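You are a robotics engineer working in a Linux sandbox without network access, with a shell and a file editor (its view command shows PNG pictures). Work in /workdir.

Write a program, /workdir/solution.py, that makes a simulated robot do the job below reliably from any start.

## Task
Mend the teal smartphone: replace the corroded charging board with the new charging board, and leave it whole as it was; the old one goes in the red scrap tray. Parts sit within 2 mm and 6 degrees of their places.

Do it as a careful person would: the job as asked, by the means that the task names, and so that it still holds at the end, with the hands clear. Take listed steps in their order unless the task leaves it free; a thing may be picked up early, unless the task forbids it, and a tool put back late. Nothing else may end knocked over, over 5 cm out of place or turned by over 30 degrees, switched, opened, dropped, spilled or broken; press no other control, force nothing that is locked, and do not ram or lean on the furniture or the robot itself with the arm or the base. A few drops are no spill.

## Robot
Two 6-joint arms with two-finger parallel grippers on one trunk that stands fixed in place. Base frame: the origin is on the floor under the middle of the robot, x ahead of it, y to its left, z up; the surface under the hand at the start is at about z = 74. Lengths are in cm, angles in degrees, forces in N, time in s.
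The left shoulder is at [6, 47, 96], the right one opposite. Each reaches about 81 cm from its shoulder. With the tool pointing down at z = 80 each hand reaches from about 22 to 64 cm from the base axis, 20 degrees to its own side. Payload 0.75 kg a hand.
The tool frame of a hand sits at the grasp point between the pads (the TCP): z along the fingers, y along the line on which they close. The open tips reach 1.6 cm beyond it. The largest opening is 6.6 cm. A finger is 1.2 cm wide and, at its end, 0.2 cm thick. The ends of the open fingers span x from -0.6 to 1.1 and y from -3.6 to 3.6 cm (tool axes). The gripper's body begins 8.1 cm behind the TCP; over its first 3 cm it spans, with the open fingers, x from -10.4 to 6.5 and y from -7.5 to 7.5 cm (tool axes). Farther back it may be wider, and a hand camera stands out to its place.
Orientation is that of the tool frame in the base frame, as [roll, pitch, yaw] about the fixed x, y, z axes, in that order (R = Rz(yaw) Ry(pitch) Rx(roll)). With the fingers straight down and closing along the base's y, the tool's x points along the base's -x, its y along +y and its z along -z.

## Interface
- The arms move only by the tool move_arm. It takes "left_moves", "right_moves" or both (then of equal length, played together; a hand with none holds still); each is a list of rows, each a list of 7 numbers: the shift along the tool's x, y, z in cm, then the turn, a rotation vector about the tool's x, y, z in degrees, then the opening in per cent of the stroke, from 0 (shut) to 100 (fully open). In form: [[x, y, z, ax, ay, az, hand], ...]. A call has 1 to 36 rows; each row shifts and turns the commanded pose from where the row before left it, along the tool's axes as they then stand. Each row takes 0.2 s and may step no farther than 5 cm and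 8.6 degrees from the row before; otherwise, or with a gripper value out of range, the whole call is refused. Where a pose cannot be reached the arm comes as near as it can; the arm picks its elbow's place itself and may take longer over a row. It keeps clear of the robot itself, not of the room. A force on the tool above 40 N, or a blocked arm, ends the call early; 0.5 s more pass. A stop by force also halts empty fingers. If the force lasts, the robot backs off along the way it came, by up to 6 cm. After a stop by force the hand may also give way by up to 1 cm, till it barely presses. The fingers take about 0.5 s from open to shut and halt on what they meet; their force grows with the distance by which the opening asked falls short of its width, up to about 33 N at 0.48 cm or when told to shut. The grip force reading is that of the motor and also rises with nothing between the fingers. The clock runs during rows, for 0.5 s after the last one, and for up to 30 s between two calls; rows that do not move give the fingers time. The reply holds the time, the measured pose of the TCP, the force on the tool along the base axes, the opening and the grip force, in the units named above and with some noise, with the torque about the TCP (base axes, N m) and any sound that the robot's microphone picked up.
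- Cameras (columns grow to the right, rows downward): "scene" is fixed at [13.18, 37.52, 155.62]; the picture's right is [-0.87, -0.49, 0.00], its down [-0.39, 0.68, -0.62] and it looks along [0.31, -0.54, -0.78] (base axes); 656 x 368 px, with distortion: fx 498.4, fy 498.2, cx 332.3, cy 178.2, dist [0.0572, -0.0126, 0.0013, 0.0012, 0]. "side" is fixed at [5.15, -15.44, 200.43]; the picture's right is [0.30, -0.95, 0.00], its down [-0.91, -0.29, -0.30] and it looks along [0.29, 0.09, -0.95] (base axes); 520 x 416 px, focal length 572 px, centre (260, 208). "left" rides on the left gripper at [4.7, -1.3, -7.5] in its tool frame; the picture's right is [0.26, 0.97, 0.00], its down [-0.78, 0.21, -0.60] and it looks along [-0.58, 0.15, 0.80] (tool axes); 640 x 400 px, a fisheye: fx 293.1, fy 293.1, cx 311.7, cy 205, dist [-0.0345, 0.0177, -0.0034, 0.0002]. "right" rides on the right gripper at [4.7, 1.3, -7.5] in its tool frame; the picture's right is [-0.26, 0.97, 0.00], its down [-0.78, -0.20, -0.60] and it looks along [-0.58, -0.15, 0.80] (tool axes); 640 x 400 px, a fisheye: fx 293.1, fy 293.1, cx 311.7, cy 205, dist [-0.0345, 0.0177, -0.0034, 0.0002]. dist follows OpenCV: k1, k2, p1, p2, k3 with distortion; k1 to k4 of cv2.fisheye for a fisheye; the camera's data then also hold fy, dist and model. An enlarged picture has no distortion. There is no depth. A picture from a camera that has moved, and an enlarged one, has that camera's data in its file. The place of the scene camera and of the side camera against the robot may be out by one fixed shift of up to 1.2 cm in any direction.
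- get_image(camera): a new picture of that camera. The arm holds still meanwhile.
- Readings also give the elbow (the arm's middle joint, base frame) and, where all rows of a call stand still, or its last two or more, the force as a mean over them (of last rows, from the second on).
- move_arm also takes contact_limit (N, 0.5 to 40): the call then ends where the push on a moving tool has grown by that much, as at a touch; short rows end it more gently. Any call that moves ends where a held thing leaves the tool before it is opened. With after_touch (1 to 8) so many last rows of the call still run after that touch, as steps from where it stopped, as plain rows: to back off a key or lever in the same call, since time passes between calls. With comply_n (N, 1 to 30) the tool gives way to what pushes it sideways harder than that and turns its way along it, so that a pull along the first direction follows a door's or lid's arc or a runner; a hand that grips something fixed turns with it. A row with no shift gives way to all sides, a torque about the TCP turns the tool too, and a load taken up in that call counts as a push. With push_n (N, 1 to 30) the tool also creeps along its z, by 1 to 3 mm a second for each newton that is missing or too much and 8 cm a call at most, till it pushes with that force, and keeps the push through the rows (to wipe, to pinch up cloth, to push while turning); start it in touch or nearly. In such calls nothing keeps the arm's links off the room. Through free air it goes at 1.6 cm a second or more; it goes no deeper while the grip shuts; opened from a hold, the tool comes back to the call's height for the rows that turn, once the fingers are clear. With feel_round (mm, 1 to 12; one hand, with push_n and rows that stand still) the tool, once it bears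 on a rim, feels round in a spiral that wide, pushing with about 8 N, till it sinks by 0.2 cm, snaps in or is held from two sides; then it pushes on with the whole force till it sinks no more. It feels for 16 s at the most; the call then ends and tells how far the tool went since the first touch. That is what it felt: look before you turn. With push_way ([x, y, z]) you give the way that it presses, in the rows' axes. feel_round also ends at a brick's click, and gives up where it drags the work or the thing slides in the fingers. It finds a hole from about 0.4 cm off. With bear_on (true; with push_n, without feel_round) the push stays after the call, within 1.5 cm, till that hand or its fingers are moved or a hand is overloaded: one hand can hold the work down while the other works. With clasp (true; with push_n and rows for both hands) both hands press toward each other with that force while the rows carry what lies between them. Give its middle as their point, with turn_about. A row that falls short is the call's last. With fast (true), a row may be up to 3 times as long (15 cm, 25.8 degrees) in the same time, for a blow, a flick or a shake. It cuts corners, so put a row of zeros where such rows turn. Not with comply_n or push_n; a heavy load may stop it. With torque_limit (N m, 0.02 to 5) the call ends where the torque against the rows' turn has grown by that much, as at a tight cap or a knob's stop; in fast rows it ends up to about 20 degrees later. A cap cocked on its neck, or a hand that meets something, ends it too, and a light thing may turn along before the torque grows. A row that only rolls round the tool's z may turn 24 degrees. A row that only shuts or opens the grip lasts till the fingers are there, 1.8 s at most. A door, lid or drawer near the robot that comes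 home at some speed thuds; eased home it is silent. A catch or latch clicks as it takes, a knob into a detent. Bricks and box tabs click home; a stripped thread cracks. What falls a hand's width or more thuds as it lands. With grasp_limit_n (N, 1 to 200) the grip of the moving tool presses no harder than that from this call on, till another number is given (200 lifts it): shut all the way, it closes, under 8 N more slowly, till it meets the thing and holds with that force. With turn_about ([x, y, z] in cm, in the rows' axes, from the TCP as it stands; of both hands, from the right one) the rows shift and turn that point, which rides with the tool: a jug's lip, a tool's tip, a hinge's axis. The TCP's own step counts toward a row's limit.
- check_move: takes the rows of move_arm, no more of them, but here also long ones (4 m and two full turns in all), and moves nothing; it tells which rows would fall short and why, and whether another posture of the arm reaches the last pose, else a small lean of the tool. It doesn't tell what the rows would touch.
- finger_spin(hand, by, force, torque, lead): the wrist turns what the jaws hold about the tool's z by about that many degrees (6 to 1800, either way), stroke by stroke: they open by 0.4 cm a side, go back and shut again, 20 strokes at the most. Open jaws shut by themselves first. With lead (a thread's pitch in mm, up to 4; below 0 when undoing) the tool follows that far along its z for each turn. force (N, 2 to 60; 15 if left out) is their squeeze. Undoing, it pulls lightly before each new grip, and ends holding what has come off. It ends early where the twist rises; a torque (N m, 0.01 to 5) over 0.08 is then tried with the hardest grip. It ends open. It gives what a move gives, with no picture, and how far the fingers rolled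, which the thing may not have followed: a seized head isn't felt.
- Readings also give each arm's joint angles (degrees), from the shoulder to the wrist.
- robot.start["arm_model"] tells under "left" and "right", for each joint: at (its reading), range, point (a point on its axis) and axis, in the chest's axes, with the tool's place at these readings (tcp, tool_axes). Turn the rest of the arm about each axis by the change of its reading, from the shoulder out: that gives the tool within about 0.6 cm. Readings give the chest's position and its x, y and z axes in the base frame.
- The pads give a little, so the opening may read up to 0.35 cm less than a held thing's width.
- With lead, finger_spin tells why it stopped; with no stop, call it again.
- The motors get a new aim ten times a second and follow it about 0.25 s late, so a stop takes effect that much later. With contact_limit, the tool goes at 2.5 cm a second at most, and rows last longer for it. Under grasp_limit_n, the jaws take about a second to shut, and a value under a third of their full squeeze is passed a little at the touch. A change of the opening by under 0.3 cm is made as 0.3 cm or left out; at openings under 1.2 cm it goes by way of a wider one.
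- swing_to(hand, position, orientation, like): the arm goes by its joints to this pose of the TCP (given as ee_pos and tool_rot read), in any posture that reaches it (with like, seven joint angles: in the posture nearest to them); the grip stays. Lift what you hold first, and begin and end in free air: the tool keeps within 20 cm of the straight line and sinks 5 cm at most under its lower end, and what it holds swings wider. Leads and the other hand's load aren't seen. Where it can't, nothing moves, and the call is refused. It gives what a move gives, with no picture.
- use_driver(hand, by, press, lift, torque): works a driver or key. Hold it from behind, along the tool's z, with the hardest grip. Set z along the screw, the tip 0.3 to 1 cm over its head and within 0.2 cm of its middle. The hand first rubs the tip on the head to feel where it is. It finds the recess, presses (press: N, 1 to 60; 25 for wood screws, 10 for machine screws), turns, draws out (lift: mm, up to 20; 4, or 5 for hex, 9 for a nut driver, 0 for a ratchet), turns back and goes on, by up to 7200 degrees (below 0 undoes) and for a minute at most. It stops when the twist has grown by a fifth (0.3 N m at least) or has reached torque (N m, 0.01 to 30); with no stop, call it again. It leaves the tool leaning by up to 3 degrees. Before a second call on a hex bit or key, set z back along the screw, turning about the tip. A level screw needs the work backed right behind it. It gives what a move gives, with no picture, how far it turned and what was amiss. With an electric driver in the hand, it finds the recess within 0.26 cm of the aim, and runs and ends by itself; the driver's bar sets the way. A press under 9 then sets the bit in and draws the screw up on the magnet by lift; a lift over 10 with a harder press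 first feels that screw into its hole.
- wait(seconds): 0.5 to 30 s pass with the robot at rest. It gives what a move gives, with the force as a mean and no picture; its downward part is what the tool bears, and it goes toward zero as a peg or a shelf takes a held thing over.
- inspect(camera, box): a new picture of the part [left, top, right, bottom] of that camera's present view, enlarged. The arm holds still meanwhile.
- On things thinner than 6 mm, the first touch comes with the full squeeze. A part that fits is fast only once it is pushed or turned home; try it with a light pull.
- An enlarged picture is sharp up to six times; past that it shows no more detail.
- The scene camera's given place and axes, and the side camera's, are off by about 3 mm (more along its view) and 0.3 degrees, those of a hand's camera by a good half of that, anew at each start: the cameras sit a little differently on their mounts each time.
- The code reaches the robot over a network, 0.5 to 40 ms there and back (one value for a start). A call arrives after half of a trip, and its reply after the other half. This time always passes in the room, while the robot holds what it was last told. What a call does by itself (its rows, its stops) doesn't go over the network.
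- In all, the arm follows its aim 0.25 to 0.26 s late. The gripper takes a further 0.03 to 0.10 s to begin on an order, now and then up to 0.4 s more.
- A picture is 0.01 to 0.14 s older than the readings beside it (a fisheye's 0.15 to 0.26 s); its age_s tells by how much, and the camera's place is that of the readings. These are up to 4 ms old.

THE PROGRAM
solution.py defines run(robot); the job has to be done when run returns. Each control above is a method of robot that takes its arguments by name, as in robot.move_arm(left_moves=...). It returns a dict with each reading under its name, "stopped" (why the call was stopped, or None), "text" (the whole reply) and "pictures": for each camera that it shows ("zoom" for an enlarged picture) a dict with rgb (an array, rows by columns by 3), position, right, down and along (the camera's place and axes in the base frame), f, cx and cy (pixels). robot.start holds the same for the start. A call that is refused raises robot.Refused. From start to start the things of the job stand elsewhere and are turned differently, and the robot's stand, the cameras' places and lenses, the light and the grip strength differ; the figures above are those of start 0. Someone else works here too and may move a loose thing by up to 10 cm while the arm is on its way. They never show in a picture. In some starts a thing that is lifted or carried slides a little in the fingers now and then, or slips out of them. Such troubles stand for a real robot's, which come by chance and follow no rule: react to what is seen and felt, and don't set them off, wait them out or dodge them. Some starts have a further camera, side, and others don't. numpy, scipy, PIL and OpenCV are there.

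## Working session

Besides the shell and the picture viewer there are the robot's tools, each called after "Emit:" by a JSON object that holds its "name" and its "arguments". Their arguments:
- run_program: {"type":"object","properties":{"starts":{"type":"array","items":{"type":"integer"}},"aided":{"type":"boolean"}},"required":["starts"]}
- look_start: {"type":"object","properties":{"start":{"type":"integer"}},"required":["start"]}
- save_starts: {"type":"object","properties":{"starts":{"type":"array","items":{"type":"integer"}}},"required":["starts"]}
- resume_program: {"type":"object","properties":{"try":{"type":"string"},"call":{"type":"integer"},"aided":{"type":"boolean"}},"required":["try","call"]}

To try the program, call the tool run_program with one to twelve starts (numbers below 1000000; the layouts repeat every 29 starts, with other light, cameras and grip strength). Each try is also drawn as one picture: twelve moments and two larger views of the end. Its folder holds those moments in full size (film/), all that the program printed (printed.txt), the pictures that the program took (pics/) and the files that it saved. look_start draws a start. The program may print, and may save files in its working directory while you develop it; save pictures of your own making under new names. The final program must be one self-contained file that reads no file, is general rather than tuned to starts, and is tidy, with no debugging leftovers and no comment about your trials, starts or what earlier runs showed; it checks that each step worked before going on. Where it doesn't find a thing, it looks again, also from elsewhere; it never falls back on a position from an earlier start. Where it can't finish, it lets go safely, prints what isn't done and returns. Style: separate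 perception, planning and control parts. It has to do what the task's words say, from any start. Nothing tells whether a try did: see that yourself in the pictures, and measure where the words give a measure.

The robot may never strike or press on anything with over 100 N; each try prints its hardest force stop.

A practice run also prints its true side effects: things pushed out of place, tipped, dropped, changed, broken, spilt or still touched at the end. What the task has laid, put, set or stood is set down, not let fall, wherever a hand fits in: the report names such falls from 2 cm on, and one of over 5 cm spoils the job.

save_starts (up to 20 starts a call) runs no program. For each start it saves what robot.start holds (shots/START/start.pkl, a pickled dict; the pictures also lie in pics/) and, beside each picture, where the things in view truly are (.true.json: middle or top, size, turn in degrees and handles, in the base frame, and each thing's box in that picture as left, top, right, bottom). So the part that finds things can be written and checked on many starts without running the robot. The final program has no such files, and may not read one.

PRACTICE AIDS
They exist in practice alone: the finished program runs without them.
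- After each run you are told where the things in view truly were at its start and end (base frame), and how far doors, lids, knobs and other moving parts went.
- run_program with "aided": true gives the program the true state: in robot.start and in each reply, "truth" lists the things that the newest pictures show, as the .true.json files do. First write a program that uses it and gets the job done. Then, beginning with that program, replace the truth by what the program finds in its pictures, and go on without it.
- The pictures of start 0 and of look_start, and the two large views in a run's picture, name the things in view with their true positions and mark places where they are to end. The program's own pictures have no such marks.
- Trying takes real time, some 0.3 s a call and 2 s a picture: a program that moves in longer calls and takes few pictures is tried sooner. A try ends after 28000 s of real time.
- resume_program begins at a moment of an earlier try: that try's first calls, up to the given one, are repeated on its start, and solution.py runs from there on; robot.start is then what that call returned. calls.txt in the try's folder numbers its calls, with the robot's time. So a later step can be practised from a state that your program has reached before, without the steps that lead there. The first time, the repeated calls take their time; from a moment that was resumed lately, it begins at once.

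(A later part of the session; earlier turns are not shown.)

```bash
cd /workdir; cat src/h_hand.py src/i_bench.py
```

```text
TIP = pose([0.4, 0, 1.59])
STROKE = 6.6
OPEN_FINGERS = [(FINGERS[sign], pose([0, sign * STROKE / 2, 0])) for sign in (-1, 1)]
SINK, BEAR = np.array([0, 1, 0, 0, 0, 0]), np.array([0, 1, 0.35, 0, 0, 0])


def attitude(yaw=0.0, lean=0.0):
    """Fingers down and closing across the given heading, with their tips leaning toward it."""
    return turn([0, 0, yaw]) @ turn([0, -lean, 0]) @ np.diag([-1.0, 1.0, -1.0])


def raised(place, height):
    return pose([0, 0, height]) @ place


class Hand:
    """An arm with its fingers and its camera.  It is steered by the pose of its finger tips in the holder's frame."""

    def __init__(self, arm, holder):
        self.robot, self.side, self.arm = arm.robot, arm.side, arm
        self.lens = View(arm.robot.start["pictures"][arm.side])
        self.mount, self.base = inverse(arm.chain.tool) @ self.lens.pose, inverse(holder)
        self.shift, self.skew = np.zeros(3), np.eye(3)
        self.oriented, self.clarity, self.squeeze = False, 0.55, 200

    @property
    def tip(self):
        read = self.base @ self.arm.tool @ TIP
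        return pose(read[:3, 3] + self.shift, self.skew @ read[:3, :3])

    @property
    def camera(self):
        return self.tip @ inverse(TIP) @ self.mount

    @property
    def lowest(self):
        """The height of the lower corner of the finger tips."""
        return self.tip[2, 3] - 0.5 * abs(self.tip[2, 0])

    def fingers(self):
        return [(FINGERS[sign], self.tip @ inverse(TIP) @ pose([0, sign * self.arm.gap / 2, 0])) for sign in (-1, 1)]

    def tool_for(self, tip):
        return inverse(self.base) @ pose(tip[:3, 3] - self.shift, self.skew.T @ tip[:3, :3]) @ inverse(TIP)

    def correct(self, motion):
        """Take into account that the fixed things appear moved by this much."""
        true, tip = inverse(motion) @ self.tip, self.tip
        self.shift = self.shift + true[:3, 3] - tip[:3, 3]
        self.skew = turn(turn_of(true[:3, :3] @ tip[:3, :3].T @ self.skew))

    def distance(self, point):
        """How far a point is from the shoulder, on the level."""
        return np.linalg.norm((point - apply(self.base, self.arm.chain.shoulder))[:2])

    def stretch(self, tip):
        """How far the arm has to reach for a pose; infinite if it would meet the trunk or a joint's end."""
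        chain, tool = self.arm.chain, self.tool_for(tip)
        stretch = chain.stretch(tool)
        if stretch > 60 or chain.room(tool) < 0:
            return stretch if stretch > 60 else np.inf
        joints = chain.posture(tool)
        return stretch if ((joints > chain.range[:, 0] + 4) & (joints < chain.range[:, 1] - 4)).all() else np.inf

    def look(self, points=None, least=110):
        """A picture, enlarged so that it holds these points if any are given."""
        self.arm.note(self.robot.wait(seconds=0.5))
        if points is None:
            view = View(self.robot.get_image(camera=self.side)["pictures"][self.side])
        else:
            view = enlarge(self.robot, self.side, self.lens, apply(inverse(self.camera), points), least)
        view.pose = self.camera
        return view

    def calibrate(self):
        """Find how the camera sits on the hand from a picture of the open fingers, if that is the clearest so far."""
        view = self.look(np.concatenate([apply(place, body.corners[:4]) for body, place in self.fingers()]), 280)
        result = fit(view, self.fingers(), [], [], self.tip, [0.4, 0.4, 0.4, 0.2, 0.2, 0.2], reach=0.6)
        log("calibrate", result.support, step_of(inverse(self.tip) @ result.motion @ self.tip)[:3])  # DEV
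        if result.support > self.clarity:
            self.mount, self.clarity = inverse(result.motion @ self.tip @ inverse(TIP)) @ self.camera, result.support

    def check(self):
        if self.arm.stopped:
            raise Trouble(f"the {self.side} arm {self.arm.stopped}")

    def grip(self, opening, squeeze=200):
        self.arm.opening = float(np.clip(100 * opening / STROKE, 0, 100))
        self.arm.send([], rest=2, **({} if squeeze == self.squeeze else {"grasp_limit_n": squeeze}))
        self.squeeze = squeeze

    def go(self, tip, pace=3.0, **options):
        self.arm.follow(self.arm.line(self.tool_for(tip), pace), **options)
        self.check()

    def rise(self, height, pace=1.0, **options):
        self.go(raised(self.tip, height), pace, **{"learn": 0.0, **options})

    def travel(self, tip, floor):
        """Go to a pose in free air, no lower than the floor on the way, and come to rest for a picture."""
        far, pace = np.linalg.norm((tip - self.tip)[:2, 3]) > 1.5, 3.0 if self.arm.opening else 2.0
        if far and self.tip[2, 3] < floor - 0.4:
            self.rise(floor - self.tip[2, 3])
        if far and tip[2, 3] < floor - 0.3:
            self.go(raised(tip, floor - tip[2, 3]), pace)
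            self.go(tip, pace=1.0, rest=1)
        else:
            self.go(tip, pace, rest=2)

    def step(self, tip, point=(0, 0, 0), **options):
        """One small move that puts a point, given in the frame of the tips, where it is at this pose."""
        joints = self.arm.near(self.tool_for(tip), apply(TIP, point))
        self.arm.follow([(joints + self.arm.joints) / 2, joints], **options)
        self.check()

    def touch(self):
        """Sink till something bears the hand.  Only the shoulder is moved, so the tips do not slide once in touch."""
        arm = self.arm
        for _ in range(5):
            joints, level = arm.joints, self.tip[2, 3]
            drop_per_degree = -arm.chain.forward(joints)[1][2] @ SINK
            arm.follow([joints + angle * SINK for angle in (0.33, 0.66, 1.0)], learn=0.0)
            self.check()
            if (arm.joints - joints) @ SINK < 0.4 or level - self.tip[2, 3] < 0.3 * drop_per_degree:
                return
        raise Trouble(f"the {self.side} hand feels nothing under it")

    def slide(self, shift):
        """Move along what the hand rests on, bearing on it with a few newtons."""
        path = self.arm.line(self.tool_for(pose(shift) @ self.tip), 0.5)
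        self.arm.follow([joints + 0.8 * SINK for joints in path], rest=1, learn=0.0)
        self.check()

    def ease(self):
        """Take the weight off what the hand rests on, so that the fingers can slide on it."""
        arm, level = self.arm, self.tip[2, 3]
        for share in (0.4, 0.0):
            arm.send([arm.joints + arm.lead(arm.joints, -share * SINK)], rest=1)
            self.check()
            if self.tip[2, 3] < level + 0.1:
                return
            self.touch()

    def relax(self):
        """Let no joint pull hard, so that the hand neither creeps nor springs while the fingers move."""
        arm = self.arm
        arm.offset[0] = 0.0
        pull = arm.chain.solve(arm.aim, arm.joints) - arm.joints - arm.lead(arm.joints, 0.0)
        arm.send([arm.joints + arm.lead(arm.joints, 0.4 * np.clip(pull / arm.BAND, -1, 1))])
        self.check()

    def bear(self, force):
        """Push ever harder on what the hand rests on, till it snaps or the force is reached."""
        arm, snaps = self.arm, self.arm.snaps
        start = arm.joints + arm.lead(arm.joints, SINK)
        for angle in np.arange(1.5, 6.0, 0.6):
            arm.send([start + angle * BEAR], rest=2)
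            log("bear", angle, self)  # DEV
            if arm.stopped or arm.snaps > snaps or arm.force[2] > force:
                break

    def settle(self, tip, points, across, upright, tries=4):
        """Step toward a pose till the readings put these points within the given distances of their goals."""
        for _ in range(tries):
            self.step(tip, np.mean(points, 0), rest=1)
            errors = apply(self.tip, points) - apply(tip, points)
            if np.linalg.norm(errors[:, :2], axis=1).max() < across and abs(errors[:, 2].mean()) < upright:
                break


# ----------------------------------------------------------------------------- what lies on the bench

LEANS = (0, 5, -5, 10, -10, 15, -15, 20, -20, 25, -25, 30, -30)


class Thing:
    """A body with its pose in the holder's frame, or with the hand that holds it.

    Its forms are the bodies as which it may be found, each with its grips.
    Its trail lists where it was lost, and then where it was thought to be found but was not.
    """

    def __init__(self, name, body, place=None, two_sided=False):
        self.name, self.body, self.place, self.two_sided = name, body, place, two_sided
        self.hand, self.in_hand, self.seated, self.lost = None, None, place is not None, False
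        self.forms, self.trail = {body: []}, []

    @property
    def tumbled(self):
        return self.body.slope is not None

    @property
    def pose(self):
        return self.hand.tip @ self.in_hand if self.hand else self.place

    @property
    def middle(self):
        return apply(self.pose, self.body.middle)

    @property
    def wide(self):
        """Whether its size in a picture tells how far away it is."""
        return self.body.high[1] - self.body.low[1] > 3

    @property
    def over_holder(self):
        return bool((np.abs(self.middle[:2]) < HOLDER.high[:2] + 1).all())

    def corners(self, margin=0.0):
        low, high = self.body.low - [margin, margin, 0], self.body.high + [margin, margin, 0]
        return np.stack(np.meshgrid(*zip(low, high)), -1).reshape(-1, 3)

    def base(self):
        return self.corners()[::2]

    def move(self, motion):
        if self.hand:
            self.in_hand = rigid(inverse(self.hand.tip) @ motion @ self.pose)
        else:
            self.place = rigid(motion @ self.place)


class Grip:
    """Where the finger tips take a part, with their heading, the part's width there and the leans to try in turn."""

    def __init__(self, point, yaw, width, leans=LEANS):
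        self.point, self.yaw, self.width, self.leans, self.misses = np.array(point, float), yaw, width, leans, 0

    def hold(self, lean):
        """The pose of the finger tips on the part."""
        slant = np.sin(np.radians(lean))
        return pose(self.point + turn([0, 0, self.yaw]) @ [0.4 * slant, 0, 0.5 * abs(slant)], attitude(self.yaw, lean))

    def cover(self, play, lean=0, heights=(0.0,)):
        """Points that the fingers cover, at heights above their tips, when open by this much more than the width."""
        points = [(x, sign * (self.width / 2 + y), -height) for height in heights for sign in (-1, 1)
                  for x in np.linspace(-0.6 - 0.36 * height, 0.6 + 0.2 * height, 9)
                  for y in np.linspace(0.1, play / 2 + 0.3 + 0.45 * height, 7)]
        return apply(self.hold(lean), points)


class Part(Thing):
    """A part of the phone; its body is drawn where it sits in the phone.

    Only the first of its grips suits the phone, where the fingers may open by play; the others free it from a corner.
    Outside the phone the finger tips go down to the level of its sole, and then up again by step.
    It is let go hover above its seat, looked at from so many sides, and pushed home at the points listed in presses.
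    Its bed is the loose part that keeps it from going home if that has shifted.
    """

    def __init__(self, name, body, height, grips, play, hover, presses=(), sole=None, step=0.0, squeeze=200, sides=2,
                 bed=None, **options):
        super().__init__(name, body, **{"place": np.eye(4), **options})
        self.bed, self.refusals = bed, 0
        self.forms[body] = [Grip((x, y, height), wrap(yaw + half), width)
                            for half in (0, 180) for x, y, yaw, width in grips]
        self.grip, self.lean, self.play, self.hover, self.presses = self.grips[0], 0, play, hover, presses
        self.sole, self.step, self.squeeze, self.sides = body.low[2] if sole is None else sole, step, squeeze, sides

    @property
    def grips(self):
        return self.forms[self.body]

    @property
    def hold(self):
        return self.grip.hold(self.lean)

    @property
    def misses(self):
        """How often the fingers have come for it since they last took it."""
        return sum(grip.misses for grip in self.grips)

    def start_afresh(self):
        self.trail = []
        for grip in itertools.chain(*self.forms.values()):
            grip.misses = 0


def shapes(things):
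    return [(thing.body, thing.pose) for thing in things]


def triangulate(part, sightings):
    """Correct a part's pose by all the views that showed it, each with where it showed its middle and what else."""
    if len(sightings) > 1:
        part.move(pose(meeting_point([(view.pose[:3, 3], middle) for view, middle, _ in sightings]) - part.middle))
    heading = yaw_of(part.place)
    for view, _, surroundings in sightings:
        pivot = part.place @ pose(part.body.middle)
        result = fit(view, [(part.body, part.place)], *surroundings, pivot, [0.01, 0.01, 0.01, 6, 6, 3], 0.22)
        if result.support > 0.45:
            part.move(result.motion)
    if tilt_of(part.place) < (7 if part.presses else 3.5):
        part.place = pose(part.middle, yaw=heading) @ pose(-part.body.middle)


def tumbled_grips(body):
    """Grips on a tumbled plate: near its foot if it is raised, else at its far end with the fingers leaning back."""
    point = np.r_[body.middle[:2], body.low[2] + 0.16]
    if body.slope:
        return [Grip(point - [0.6 * np.cos(np.radians(body.slope)), 0, 0], yaw, 1.85) for yaw in (0, 180)]
    return [Grip(point + turn([0, 0, yaw]) @ [0.55, 0, 0], yaw, 1.85, sorted(LEANS)) for yaw in (-90, 90, 0, 180)]


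def tumbled_places(body, eye, point):
    """Poses of a tumbled plate that is seen at a point.  If it is raised, it has tipped off the holder's edge."""
    level = BENCH + body.middle[2] - body.low[2]
    middle = eye + (point - eye) * (level - eye[2]) / (point[2] - eye[2])
    gaps = np.abs(middle[:2]) - HOLDER.high[:2]
    inward = 90 * gaps.argmax() + 180 * (middle[gaps.argmax()] > 0)
    headings = range(0, 180, 20) if body.slope == 0 else inward + np.array([-10, 10]) if gaps.max() < 3 else []
    return [pose(middle, yaw=heading) @ pose(-body.middle) for heading in headings]


class Bench:
    """The things of the job, and how pictures tell where they are."""

    def __init__(self):
        on_board = dict(height=0.5, grips=[(-5.2, -2.02, 0, 0.73), (-5.15, -2.02, 90, 1.27)],
                        play=0.77, hover=0.3, sole=0.45)
        self.old = Part("corroded board", OLD_BOARD, **on_board)
        self.new = Part("new board", NEW_BOARD, **on_board, place=None)
        cable = Part("link cable", CABLE, 0.5, [(2.65, -0.8, 0, 1.4), (-4.55, -0.8, 0, 1.4)],
                     0.8, 0.33, [(-1, -0.8, 0.38)], bed=self.new, two_sided=True)
        battery = Part("battery", BATTERY, 0.63, [(x, 0, 0, 4.4) for x in (-0.9, -2.7, 0.9)] + [(-0.9, 0, 90, 5.6)],
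                       0.8, 0.3)
        speaker = Part("loudspeaker", SPEAKER, 0.85, [(-5, 1.55, 0, 1.5), (-5, 1.55, 90, 1.4)],
                       0.6, 0.2, step=0.3, two_sided=True)
        guard = Part("connector guard", GUARD, 0.96, [(-5, -0.55, -90, 1.7), (-5, -0.55, 0, 2.0)],
                     0.6, 0.3, [(-5, -0.55, 1.2)], bed=speaker, two_sided=True)
        guard.forms.update({body: tumbled_grips(body) for body in TUMBLED_GUARD})
        coil = Part("charging coil", COIL, 0.78, [(-0.8, 0, 0, 5.0), (-0.8, 0, 90, 4.0)],
                    0.8, 0.5, squeeze=12, bed=battery, two_sided=True)
        cover = Part("back cover", COVER, 0.75, [(x, 0, 0, 5.8) for x in (-1.5, -4, 3)],
                     0.8, 0.4, [(0, 0, 1.38)], sides=1, bed=coil)
        self.stack = [cable, battery, speaker, guard, coil, cover]
        self.frame = Part("phone's frame", FRAME, 0.18, [(-1.5, 0, 0, 5.8)], 0.8, 0.3, [(0, 0.5, 0.4)])
        self.holder, self.tray = Thing("holder", HOLDER, np.eye(4)), Thing("scrap tray", TRAY, two_sided=True)
        self.pad, self.mat = Thing("pad", PAD), Thing("ribbed mat", MAT, two_sided=True)
        self.holder.seated = False
        self.things = [self.holder, self.frame, self.old, self.new, *self.stack, self.tray, self.pad, self.mat]

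    def phone(self):
        return [thing for thing in self.things if thing.seated and self.frame.seated]

    def seat(self, part):
        """The pose of a part that sits in the phone, or that of the phone's frame in the holder."""
        return np.eye(4) if part is self.frame else self.frame.place.copy()

    def known(self):
        return [thing for thing in self.things if thing.pose is not None and not thing.lost]

    def held_by(self, hand):
        return next((thing for thing in self.things if thing.hand is hand), None)

    def besides(self, things):
        """The known things other than these.  While the new board stands on its pad, the pad goes with it."""
        known = self.known()
        mounted = self.new in things and self.new in known and self.pad in known
        mounted = mounted and np.linalg.norm((self.new.middle - self.pad.middle)[:2]) < 1.5
        return [thing for thing in known if thing not in things and not (mounted and thing is self.pad)]

    def loose(self, movers):
        """The other parts whose outline is not sure: they are held, or lie on the holder but not in their seat."""
        return [thing for thing in self.besides(movers)
                if isinstance(thing, Part) and not thing.seated and (thing.hand or thing.over_holder)]

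    def surroundings(self, hand, movers=()):
        """The other things as two lists of (body, pose): those whose outline is sure, and the rest."""
        loose = self.loose(movers)
        sure = [thing for thing in self.besides(movers) if thing not in loose]
        return shapes(sure), shapes(loose) + (hand.fingers() if hand else [])

    def match(self, hand, view, movers, *leeway):
        riders = [thing for thing in self.loose(movers) if self.holder in movers and not thing.hand]
        return fit(view, shapes(movers), *self.surroundings(hand, [*movers, *riders]), *leeway, riders=shapes(riders))

    def anchor(self, hand, view, reach):
        """Correct the hand's pose by where a view shows the holder, and the phone's by its play in the holder."""
        pivot = pose([*np.clip(hand.tip[:2, 3], -5, 5), 0.3])

        def match(reach):
            return self.match(hand, view, [self.holder, *self.phone()], pivot,
                              [reach, reach, reach, 3, 3, 3], reach, 3 * min(reach, 2))

        result = match(reach)
        if result.support < 0.62:
            wider = match(2.5 * reach)
            result = wider if wider.support > result.support + 0.06 else result
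        if result.support < (0.38 if reach < 1 else 0.45) or result.count < 70:
            return False
        hand.correct(result.motion)
        view.pose = hand.camera
        result = self.match(hand, view, [self.holder], pivot, [0.05, 0.05, 0.05, 0.5, 0.5, 0.5], 0.15, 0)
        if result.support > 0.6 and result.count > 150:
            hand.correct(result.motion)
            view.pose = hand.camera
        if self.frame.seated:
            result = self.match(hand, view, self.phone(), np.eye(4), [0.05, 0.05, 0.001, 0.01, 0.01, 0.3], 0.15, 0)
            for thing in self.phone() if result.support > 0.55 and result.count > 80 else []:
                thing.move(result.motion)
        return True

    def measure(self, hand, view, thing, reach, twist, rise, tilt, close_up=False):
        """Correct a thing's pose by a view.  It may be off by reach and twist, and up or down by rise and tilt."""
        pivot = thing.pose @ pose(thing.body.middle)

        def match(rise, tilt):
            return self.match(hand, view, [thing], pivot, [reach, reach, rise, tilt, tilt, max(twist, 1)], reach, twist)

        result = match(rise, tilt) if thing.wide else match(rise if close_up else 0.005, min(tilt, 0.3))
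        if result.support < 0.7 and not thing.seated:
            looser = match(max(rise, 0.3), max(tilt, 3.0))
            result = looser if looser.support > result.support + 0.12 else result
        found = result.support > 0.5 and result.count >= 16
        found = found and (thing.hand is not None or self.resembles(hand, view, thing, result.motion) > -0.1)
        if found:
            thing.move(result.motion)
        return found

    def resembles(self, hand, view, thing, motion=np.eye(4)):
        return likeness(view, thing.body, motion @ thing.pose, *self.surroundings(hand, [thing]))

    def sight(self, hand, views, thing, level=0.0):
        """The best rating and pose, in any of some views, of a thing that stands level."""
        return best_of(entry for view in views for entry in
                       self.identify(hand, view, thing, likely_places(view, thing.body, level, np.zeros(2), 26)))

    def review(self, hand, view):
        """Note just where a view shows the mat and the wide parts on the bench, and which of these are plainly gone."""
        for thing in self.besides([self.holder, self.tray, self.pad]):
            if thing.wide and not (thing.hand or thing.over_holder):
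                found = self.measure(hand, view, thing, 1.5, 4, 0.01, 0.1)
                thing.lost = not found and thing is not self.mat and self.resembles(hand, view, thing) < -0.1
        if self.mat.place is None:
            score, place = self.sight(hand, [view], self.mat)
            self.mat.place = place if score > 0.5 else None

    def trace(self, hand, view):
        """Note where a view shows the tray and the wide parts that were laid aside, as someone may have moved them."""
        for thing in [self.tray, *self.stack]:
            if thing.wide and not (thing.hand or thing.over_holder):
                score, place = self.sight(hand, [view], thing, BENCH - thing.body.low[2])
                log("trace", thing.name, score, place)  # DEV
                if score > 0.55:
                    thing.place, thing.lost = place, False

    def ground(self, points, thing):
        """The height of whatever, other than this thing, lies at these points."""
        eye = np.array([0, 0, 2000.0])
        rays = points * [1, 1, 0] - eye
        rays /= np.linalg.norm(rays, axis=1, keepdims=True)
        scene = [(other.body, pose(-eye) @ other.pose) for other in self.besides([thing]) if not other.hand]
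        return np.maximum(eye[2] + cast(scene, rays)[0] * rays[:, 2], BENCH)

    def at_rest(self, thing, place):
        """The pose in which a thing comes to rest on the others if it is let down from a pose."""
        body = thing.body
        x, y = (np.linspace(body.low[k], body.high[k], 9) - body.middle[k] for k in (0, 1))
        grid = np.stack([*np.meshgrid(x, y), np.zeros((9, 9))], -1).reshape(-1, 3)
        centre = pose(apply(place, body.middle) * [1, 1, 0], yaw=yaw_of(place))
        slopes = np.array(list(itertools.product(np.linspace(-0.6, 0.6, 25), repeat=2)))
        levels = (self.ground(apply(centre, grid), thing) - slopes @ grid[:, :2].T).max(1)
        best = (levels + 0.05 * np.abs(slopes).sum(1)).argmin()
        pitch, roll = np.degrees(np.arctan(slopes[best]))
        return centre @ pose([0, 0, levels[best]], turn([roll, -pitch, 0])) @ pose(-np.r_[body.middle[:2], body.low[2]])

    def behind(self, view, thing, place):
        """A pose shifted along the line of sight to the height at which a thing would come to rest from it."""
        centre = apply(place, thing.body.middle)
        sight = centre - view.pose[:3, 3]
        return pose(sight * (apply(self.at_rest(thing, place), thing.body.middle) - centre)[2] / sight[2]) @ place

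    def guesses(self, hand, view, thing, middle, radius):
        """Poses at which a view may show a thing lying on the bench or on something else."""
        body = thing.body
        if thing.tumbled:
            scene = sum(self.surroundings(hand, [thing]), [])
            specks = specks_on_bench(view, scene, middle, radius)[:3] if radius > 2 else [np.r_[middle, BENCH + 0.6]]
            return [place for speck in specks for place in tumbled_places(body, view.pose[:3, 3], speck)]

        def lying(level, middle, radius, **options):
            yaws = range(0, 180 if thing.two_sided else 360, 10 if (body.high - body.low).max() < 6 else 6)
            return likely_places(view, body, level - body.low[2], middle, radius, 3, yaws, **options)

        places = lying(BENCH, middle, radius) + lying(BENCH, middle, radius, share=0.15)
        if thing is self.tray:
            return places
        places += lying(BENCH + 0.5, middle, radius, ground=None)
        for support, level, colour in ((self.holder, 0.0, ORANGE), (self.holder, 0.7, DARK), (self.tray, -1.0, RED),
                                       (self.mat, -0.3, np.add(PAD_BLUE, GROOVE) / 2), (self.stack[-1], -0.5, TEAL)):
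            if support in self.besides([thing]) and np.abs(support.middle[:2] - middle).max() < radius + 7:
                area = (support.middle, 9) if radius > 9 else (middle, radius)
                places += lying(level, *area, ground=colour)
        rests = [self.at_rest(thing, self.behind(view, thing, self.behind(view, thing, place))) for place in places]
        places = rests + [place for place, rest in zip(places, rests) if tilt_of(rest) > 8]
        if thing is self.new:
            places += likely_places(view, body, PEDESTAL, middle, radius)
        if thing.place is not None and thing.over_holder:
            places += [self.seat(thing), self.at_rest(thing, thing.place)]
        return places

    def rate(self, hand, view, thing, place, slack=1.0):
        """How well a view shows a thing near a pose, and at what pose.  It may lie higher or tilted by the slack."""
        others, vague = self.surroundings(hand, [thing])
        reach = float(np.clip(0.15 * np.linalg.norm((thing.body.high - thing.body.low)[:2]), 0.5, 2))
        tilt = 2 * slack + 0.4 * tilt_of(place)
        pivot = place @ pose(thing.body.middle)
        spread = [1.0, 1.0, 0.1 * slack, 2, 2, 10] if thing.tumbled else [reach, reach, 0.3 * slack, tilt, tilt, 6]
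        result = fit(view, [(thing.body, place)], others, vague, pivot, spread, spread[0], spread[5])
        heading = yaw_of(place) if thing.tumbled else 0.0 if thing.place is None else yaw_of(thing.place)
        options = sorted([result.motion @ place, half_turned(thing.body, result.motion @ place)],
                         key=lambda option: abs(wrap(yaw_of(option) - heading)))
        score, place = best_of((likeness(view, thing.body, option, others, vague), option)
                               for option in (options[:1] if thing.two_sided else options))
        twin = {OLD_BOARD: NEW_BOARD, NEW_BOARD: OLD_BOARD, TUMBLED_GUARD[0]: GUARD}.get(thing.body)
        if twin and likeness(view, twin, place, others, vague) > (0.5 if thing.tumbled else score + 0.1):
            score = 0.0
        score *= np.interp(result.support, [0, 0.65, 1], [0, 1, 1.2])
        return score - self.doubt(view, thing, place, others + vague), place

    def doubt(self, view, thing, place, scene):
        """What speaks against a pose: it is mostly hidden, far from where the thing was lost, or was wrong before.

        So does a tilt of a narrow thing, which hardly shows in a picture.
        """
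        points = apply(place, thing.body.points)
        seen = in_sight(view.pose, scene, points) & view.holds(view.project(apply(inverse(view.pose), points)))
        gaps = [np.linalg.norm((apply(place, thing.body.middle) - spot)[:2]) for spot in thing.trail] or [0]
        strayed = 0.25 + 0.03 * max(0.0, gaps[0] - 7) if thing.tumbled else 0.006 * max(0.0, gaps[0] - 11)
        return (0.6 * max(0.0, 0.6 - seen.mean()) + strayed + 0.12 * np.less(gaps[1:], 1.5).sum()
                + 0.003 * tilt_of(place) * (not thing.wide))

    def identify(self, hand, view, thing, guesses):
        """The ratings and poses that come of some guesses, the best first."""
        rated = [self.rate(hand, view, thing, place, 0.7 if thing.wide else 0.1) for place in guesses]
        return sorted(rated, key=lambda entry: -entry[0])

    def close_up(self, hand, view, thing, place):
        """The best rating and pose of a thing that lies, in whatever way, near a pose."""
        guesses = self.guesses(hand, view, thing, apply(place, thing.body.middle)[:2], 1.5)
        score, place = best_of(self.rate(hand, view, thing, guess) for guess in [place, *guesses])
        sight = apply(place, thing.body.middle) - view.pose[:3, 3]
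        lower = [pose(sight * drop / abs(sight[2])) @ place for drop in (0, 0.5, 1.0) if thing.wide]
        return best_of([(score, place)] + [self.rate(hand, view, thing, guess) for guess in lower])
```

```bash
cd /workdir; cat src/j_plan.py src/g_arm.py
```

```text
# ----------------------------------------------------------------------------- planning

REACH = 57.0


def overreach(hand, tip):
    """By how much a pose lies beyond a hand's easy reach, or too near to the trunk."""
    return max(hand.stretch(tip) - REACH, 1.5 * (0.6 - hand.arm.chain.room(hand.tool_for(tip))))


def easiest_lean(hand, tips, leans=LEANS):
    """The least lean with which a hand reaches all the poses tips(lean) at ease, and by how much it overreaches."""
    best = 0, np.inf
    for lean in leans:
        if best[1] <= np.interp(abs(lean), [15, 20, 25], [-0.7, 0.3, 2.0]):
            break
        excess = max((overreach(hand, tip) for tip in tips(lean)), default=-REACH)
        if excess < best[1] - 0.3:
            best = lean, excess
    return best


def lean_for(hand, grip, places, leans=LEANS):
    return easiest_lean(hand, lambda lean: [place @ grip.hold(lean) for place in places], leans)


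def openings(bench, part, grip):
    """By how much more than its width the fingers may open round a part, at what cost, and with which leans."""
    if part.seated:
        return [(part.play, 0.0, LEANS)]
    tips = apply(part.place @ grip.hold(0), [(0, sign * (grip.width / 2 + 0.8), 0) for sign in (-1, 1)])
    ways, unfooted = [], (bench.ground(tips, None) < tips[:, 2] - 0.8).all() and not part.over_holder
    for play, cost in ((part.play if part.over_holder else 1.4, 0.0), (0.8, 1.0), (0.5, 4.0)):
        points = np.concatenate([apply(part.place, grip.cover(min(play, STROKE - grip.width), lean, (0, 0.7, 1.4, 2.1)))
                                 for lean in grip.leans])
        ground = bench.ground(points, part)
        overlaps = ((ground - points[:, 2]) * (ground > BENCH)).reshape(len(grip.leans), -1).max(1)
        ways.append((play, cost + 5 * unfooted, np.compress(overlaps < 0.05, grip.leans)))
        if (overlaps < 0.05).all():
            return ways
    return ways + [(0.5, 12 + 10 * overlaps.min(), np.compress(overlaps < overlaps.min() + 0.1, grip.leans))]


def grip_plan(bench, part, hands, takers, goals):
    """The cost of taking a part so that one of the takers brings it to the goals, and (hand, grip, lean, play)."""
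    best = np.inf, None
    for grip in part.grips[:1] if part.seated else part.grips:
        for (play, cost, leans), hand, direct in itertools.product(openings(bench, part, grip), hands, (True, False)):
            cost += 5 * grip.misses * (not part.seated) + 3 * (hand is not hands[0]) + 6 * (not direct)
            if cost < best[0] and (not direct or grip is part.grips[0] and hand in takers):
                lean, excess = lean_for(hand, grip, [part.place, *goals] if direct else [part.place], leans)
                cost += abs(lean) / 20 + 2 * max(excess, 0) + 6 * max(excess - 1.5, 0)
                if cost < best[0] and excess < 3:
                    best = cost, (hand, grip, lean, play)
    return best


def drag_plan(bench, space, part, hands):
    """For a part that cannot be gripped as it lies: a hand, the pose of its shut tips on it, and a freeing shift."""
    free, grip = space.without(part, bench.known()), part.grips[0]
    points = grid_over(footprint(part, part.place, 0.2))
    top = apply(part.place, [*part.body.middle[:2], part.body.high[2]])
    shifts = [turn([0, 0, heading]) @ [length, 0, 0] for length in (3, 5, 7, 9) for heading in range(0, 360, 30)]
    for shift in sorted(shifts, key=lambda shift: np.linalg.norm(shift) + 60 * space.clutter(free, points + shift)):
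        after, beyond = pose(shift) @ part.place, pose(1.2 * shift) @ part.place
        if any(lean_for(hand, grip, [beyond])[1] < 0.3 and hand.stretch(after @ grip.hold(0)) < np.inf
               for hand in hands):
            for lean, hand, yaw in itertools.product((0, -15, 15, -30, 30, -45, 45), hands, (0, 45, -45)):
                tip = Grip(top, yaw, 0).hold(lean)
                if all(hand.stretch(pose(way) @ tip) < REACH + 1 for way in ([-1, 0, 0], [0, 0, 2], shift)):
                    return hand, tip, shift
    return None


def vantage(hand, point, height, rotation=attitude()):
    """A pose in reach from which the camera looks down on a point, or on the bench as near to it as can be."""
    tip = pose([*point[:2], height], rotation)
    chain = hand.arm.chain
    for _ in range(40):
        tip[:3, 3] += hand.base[:3, 0] * max(0.0, 0.5 - chain.room(hand.tool_for(tip)))
        if chain.stretch(hand.tool_for(tip)) < REACH:
            break
        toward = (apply(hand.base, chain.shoulder) - tip[:3, 3]) * [1, 1, 0]
        tip[:3, 3] += toward / np.linalg.norm(toward)
    return tip


def side_views(hand, point):
    """Poses from which to look at a point from different sides: the present side first, then the easiest."""
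    def station(yaw):
        return vantage(hand, point - turn([0, 0, yaw]) @ [2.5, 0, 0], 3.2, attitude(yaw))

    def effort(yaw):
        return hand.stretch(station(yaw)) + 10 * np.linalg.norm((station(yaw)[:3, 3] - point)[:2])

    present = 90 * round(wrap(yaw_of(hand.tip) + 180) / 90)
    easiest = min((-90, 90), key=effort)
    yaws = (present, 0, -present) if present else (0, easiest, -easiest)
    return [station(yaw) for yaw in yaws if effort(yaw) < np.inf]


def lookouts(hands, space, near, height, stances):
    """Hands with poses from which to look over the bench, round a point first, and the middle of what each adds."""
    def inset(spots):
        """Counts in the strip before the trunk, which lies in too deep a shadow to be on the map."""
        return np.maximum(space.inset(spots), space.inset(spots + [7, 0]))

    points = np.array(list(itertools.product(np.arange(-36, 22, 2.0), np.arange(-34, 35, 2.0), [BENCH])))
    points = points[inset(points[:, :2]) > -2]
    distance = np.linalg.norm(points[:, :2] - near[:2], axis=1)
    weights = np.exp(-distance ** 2 / 18) + 0.2 * (distance < 12) + 0.004
    stations = []
    for hand, x, y, (yaw, lean) in itertools.product(hands, range(-30, 13, 3), range(-28, 29, 4), stances):
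        tip, chain = pose([x, y, height], attitude(yaw, lean)), hand.arm.chain
        if chain.stretch(hand.tool_for(tip)) < REACH and chain.room(hand.tool_for(tip)) > 0.5 and inset(tip[:2, 3]) > 3:
            local = apply(inverse(tip @ inverse(TIP) @ hand.mount), points)
            seen = hand.lens.holds(hand.lens.project(local), 30)
            seen &= in_sight(hand.mount, OPEN_FINGERS, apply(hand.mount, local))
            quality = seen * np.clip((32 - np.linalg.norm(local, axis=1)) / 14, 0, 1)
            ease = (1.0 if hand is hands[0] else 0.4) * (1.0 if (yaw, lean) == stances[0] else 0.8)
            stations.append((hand, tip, quality, ease))
    for _ in range(12):
        ranked = sorted(stations, key=lambda station: -station[3] * weights @ station[2])
        for hand, tip, quality, _ in ranked:
            if hand.stretch(tip) < np.inf:
                yield hand, tip, np.average(points[:, :2], 0, weights * quality + 1e-12)
                weights = weights * (1 - 0.9 * quality)
                break


def grid_over(outline):
    """Points on the bench top that fill a rectangle."""
    along, across = (share.reshape(-1, 1) for share in np.meshgrid(*[np.linspace(0, 1, 12)] * 2))
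    points = outline[0] + along * (outline[1] - outline[0]) + across * (outline[3] - outline[0])
    return np.c_[points, np.full(len(points), BENCH)]


def sidelong(hand, part, tip, outline, space):
    """A pose near a given one from which the camera sees most of a rectangle on the bench, past the held part."""
    points, best = grid_over(outline), (-np.inf, tip)
    for back in (-4, -2, 0, 2, 4):
        for side in (-8, -5, 0, 5, 8):
            option = pose(turn([0, 0, yaw_of(tip) + 180]) @ [back, side, 0]) @ tip
            motion = option @ inverse(hand.tip)
            camera = motion @ hand.camera
            scene = [(body, motion @ place) for body, place in [(part.body, part.pose), *hand.fingers()]]
            seen = in_sight(camera, scene, points) & hand.lens.holds(hand.lens.project(apply(inverse(camera), points)))
            score = seen.mean() - 0.01 * np.hypot(back, side)
            over_bench = space.inset(option[:2, 3]) > min(5, space.inset(tip[:2, 3]))
            if score > best[0] and over_bench and hand.stretch(option) < REACH + 1:
                best = score, option
    return best[1]


def footprint(part, place, margin):
    """The outline, on the bench, of a part with the fingers opened on it."""
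    points = np.r_[part.corners(), part.grip.cover(1.0), part.grips[0].cover(1.0)]
    (x0, y0), (x1, y1) = points.min(0)[:2] - margin, points.max(0)[:2] + margin
    return apply(place, [(x0, y0, 0), (x1, y0, 0), (x1, y1, 0), (x0, y1, 0)])[:, :2]


def on_bench(part, spot, yaw, level=BENCH):
    return pose([*spot, level], yaw=yaw) @ pose(-np.r_[part.body.middle[:2], part.body.low[2]])


class FreeSpace:
    """A map of the bench top that was seen to be bare, with the places set aside for parts."""

    RADIUS, CELL = 36.0, 0.25

    def __init__(self):
        self.line = np.arange(-int(self.RADIUS / self.CELL), int(self.RADIUS / self.CELL) + 1) * self.CELL
        self.bare = np.zeros((len(self.line),) * 2, bool)
        self.blocked = np.zeros(self.bare.shape, np.uint8)
        self.spots, self.border = {}, np.zeros((1, 3))

    def add(self, view):
        self.bare |= bare_bench(view, np.zeros(2), self.RADIUS, self.CELL)
        self.border = ConvexHull(np.r_[self.line[np.argwhere(self.bare)[:, ::-1]], HOLDER.corners[:, :2]]).equations

    def inset(self, points):
        """How far points are, at least, from the edge of the bench."""
        return -(points @ self.border[:, :2].T + self.border[:, 2]).max(-1)

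    def block(self, points):
        """Note that something lies on these points."""
        for cell in np.rint(points[:, :2] / self.CELL + len(self.line) // 2).astype(int).tolist():
            cv2.circle(self.blocked, cell, 4, 1, -1)

    def paint(self, mask, outline, origin, value):
        cv2.fillConvexPoly(mask, cv2.convexHull(np.rint(outline / self.CELL + origin).astype(np.int32)), value)

    def without(self, part, things):
        """The cells that a part may cover."""
        free = cv2.erode(self.bare.astype(np.uint8) & ~self.blocked, np.ones((3, 3)), borderValue=0)
        outlines = [footprint(other, place, 0.3) for other, place in self.spots.items() if other is not part]
        outlines += [apply(thing.pose, thing.corners(1.0))[:, :2] for thing in things
                     if thing is not part and not thing.hand]
        for outline in outlines:
            self.paint(free, outline, len(free) // 2, 0)
        return free

    def clutter(self, free, points):
        """The share of some points that do not lie in free cells."""
        column, row = np.clip(np.rint(points[:, :2] / self.CELL).astype(int) + len(free) // 2, 0, len(free) - 1).T
        return 1 - free[row, column].mean()

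    def find(self, part, things, reachers, near, margin):
        """A pose on the bare bench for a part, close to a point and in reach of each (hand, hold)."""
        taken, options = 1.0 - self.without(part, things).astype(np.float32), []
        spots = np.stack(np.meshgrid(self.line, self.line), -1)
        remoteness = np.linalg.norm(spots - near[:2], axis=2) + 1.5 * np.maximum(6 - self.inset(spots), 0)
        for heading in (0, 90, -90):
            yaw = heading - part.grips[0].yaw
            place, stamp = on_bench(part, (0, 0), yaw), np.zeros((81, 81), np.uint8)
            self.paint(stamp, footprint(part, place, margin), 40, 1)
            cost = remoteness + abs(heading) / 15
            cost[cv2.filter2D(taken, -1, stamp.astype(np.float32), borderType=cv2.BORDER_REPLICATE) > 0.5] = np.inf
            for hand, hold in reachers:
                chain, tool = hand.arm.chain, hand.tool_for(place @ hold)
                offset = hand.base[:3, :3] @ (apply(tool, chain.wrist) - chain.shoulder)
                stretch = np.hypot(np.linalg.norm(spots + offset[:2], axis=2), offset[2])
                room = chain.room(tool) + spots @ hand.base[:2, 0]
                cost += 4 * np.maximum(stretch - (REACH - 2), 0) + np.maximum(2 - room, 0)
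                cost[(stretch > REACH + 1) | (stretch < 28) | (room < 0.2)] = np.inf
            while cost.min() < np.inf:
                spot = spots.reshape(-1, 2)[cost.argmin()]
                place = on_bench(part, spot, yaw)
                if all(hand.stretch(place @ hold) < np.inf for hand, hold in reachers):
                    options.append((cost.min(), place))
                    break
                cost[np.linalg.norm(spots - spot, axis=2) < 2] = np.inf
        return min(options, key=lambda option: option[0])[1] if options else None


def tray_plan(tray, part, hands):
    """The hand, the place in the tray and the lean of the fingers with which a part is best laid there."""
    grip = part.grips[0]
    fingers = [(x, y, -2.6) for x in (-1.3, 1.3) for y in np.array([-1, 1]) * (grip.width / 2 + 2.0)]
    options = []
    for x, y, yaw in itertools.product(np.arange(-4, 4.1), np.arange(-2, 2.1), range(-90, 91, 30)):
        place = on_bench(part, apply(tray.place, [x, y, 0])[:2], yaw, BENCH + 0.4)
        for lean in range(0, 41, 10):
            tip = place @ grip.hold(lean)
            outline = apply(inverse(tray.place), np.r_[apply(place, part.base()), apply(tip, fingers)])
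            if (np.abs(outline[:, :2]) < TRAY.high[:2] - 0.9).all():
                for hand in hands:
                    excess = max(hand.arm.chain.stretch(hand.tool_for(raised(tip, 2))) - REACH, 0)
                    cost = 0.5 * np.hypot(x, y) + abs(yaw) / 60 + (lean / 10) ** 2 + 5 * excess
                    options.append((cost + 8 * (hand is not hands[0]), hand, place, lean))
    for _, hand, place, lean in sorted(options, key=lambda option: option[0]):
        if hand.stretch(place @ grip.hold(lean)) < REACH + 2:
            return hand, place, lean
    raise Trouble("the scrap tray is out of reach")


class Arm:
    """One soft arm.  Its joints stick within a band about their aim, so each aim is led by that band."""

    BAND, WIDENING = np.array([0.17, 1.19, 0.3, 0.08, 0.24, 0.12]), np.array([0, 0.012, -0.011, 0, 0, 0])
    SAG, SAGGING = np.array([0, -0.6, 0, 0, 0, 0]), np.array([0, -0.025, 0, 0, 0, 0])
    TOLERANCE = np.array([0.03, 0.03, 0.08, 0.8, 0.8, 0.5])
    RELUCTANCE = np.array([3.0, 2.0, 1.5, 0.4, 0.5, 0.3])

    def __init__(self, robot, side):
        self.robot, self.side, self.chain = robot, side, Chain(robot.start, side)
        self.opening, self.offset, self.snaps = 100.0, np.zeros(6), 0
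        self.note(robot.start)
        self.aim = self.tool.copy()

    def note(self, reply):
        """Take over the readings of a reply."""
        side = self.side
        rotation = Rotation.from_euler("xyz", reply[side + "_tool_rot"], degrees=True).as_matrix()
        self.tool = pose(reply[side + "_ee_pos"], rotation)
        self.joints = self.chain.solve(self.tool, np.array(reply[side + "_joint angles"])[Chain.LIVE])
        self.gap, self.force = reply[side + "_finger_gap"], np.array(reply[side + "_force"])
        self.stopped = reply.get("stopped")
        heard = " ".join(line for line in reply.get("text", "").split("\n") if line.startswith("heard"))
        self.snaps += heard.count("snap") + heard.count("click") - heard.count("pop")

    def send(self, aims, rest=0, **options):
        """Run through these joint aims, one row for each."""
        rows = []
        for joints in aims:
            target = self.chain.forward(joints)[0]
            step = step_of(inverse(self.aim) @ target)
            for left in range(int(max(np.linalg.norm(step[:3]) / 4.5, np.linalg.norm(step[3:]) / 8) + 1), 0, -1):
                step = (step_of(inverse(self.aim) @ target) / left).round(2)
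                self.aim = self.aim @ nudge(step)
                rows.append([*map(float, step), self.opening])
        rows += [[0.0] * 6 + [self.opening]] * rest
        for first in range(0, len(rows), 36):
            reply = self.robot.move_arm(**{self.side + "_moves": rows[first:first + 36]}, **options)
            self.note(reply)
            if self.stopped:
                self.aim = self.tool.copy()
                return
            if "out of reach" in reply["text"]:
                self.stopped = "stopped short of a pose out of its reach"
                self.aim = self.chain.forward(self.joints + self.lead(self.joints, np.sign(aims[-1] - self.joints)))[0]
                return

    def lead(self, joints, way):
        """How far the aims must lie beyond the joints to move them a given way; that grows with the arm's reach."""
        reach = np.linalg.norm((apply(self.chain.forward(joints)[0], self.chain.wrist) - self.chain.shoulder)[:2])
        return self.offset + self.SAG + self.SAGGING * (reach - 44) + (self.BAND + self.WIDENING * (reach - 44)) * way

    def follow(self, path, rest=0, learn=0.5, **options):
        """Move through a list of joint positions."""
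        ways = np.tanh(np.diff([self.joints, *path], axis=0) / 0.06)
        self.send([joints + self.lead(joints, way) for joints, way in zip(path, ways)], rest, **options)
        if not self.stopped:
            self.offset = np.clip(self.offset + learn * np.clip(path[-1] - self.joints, -0.8, 0.8), -1.5, 1.5)

    def line(self, goal, pace):
        """Joint positions along the straight way to a tool pose."""
        joints, end = self.joints, self.chain.posture(goal)
        count = int(max(np.linalg.norm(miss(goal, self.tool)[:3]) / pace, np.abs(end - joints)[3:].max() / 7.5) + 1)
        path = []
        for share in np.arange(1, count + 1) / count:
            between = self.chain.forward(self.joints + share * (end - self.joints))[0]
            between[:3, 3] = self.tool[:3, 3] + share * (goal[:3, 3] - self.tool[:3, 3])
            joints = self.chain.solve(between, joints)
            path.append(joints)
        return path

    def stand_aside(self):
        """Go to a pose high on the arm's own side, out of the way of the other arm and of the cameras."""
        self.opening = 100.0
        self.follow(self.line(pose(self.chain.shoulder * [1, 0.8, 1] + [30, 0, 0], attitude()), 4.0), rest=2)

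    def near(self, goal, point):
        """Joints close to the present ones that put a point of the tool where it is at the goal pose."""
        joints = self.joints.copy()
        for _ in range(3):
            tool, jacobian = self.chain.forward(joints)
            jacobian[:3] += np.radians(np.cross(jacobian[3:].T, tool[:3, :3] @ point)).T
            error = miss(goal @ pose(point), tool @ pose(point))
            joints += np.linalg.lstsq(np.r_[jacobian / self.TOLERANCE[:, None], np.diag(self.RELUCTANCE)],
                                      np.r_[error / self.TOLERANCE, self.RELUCTANCE * (self.joints - joints)],
                                      rcond=None)[0]
        return joints
```

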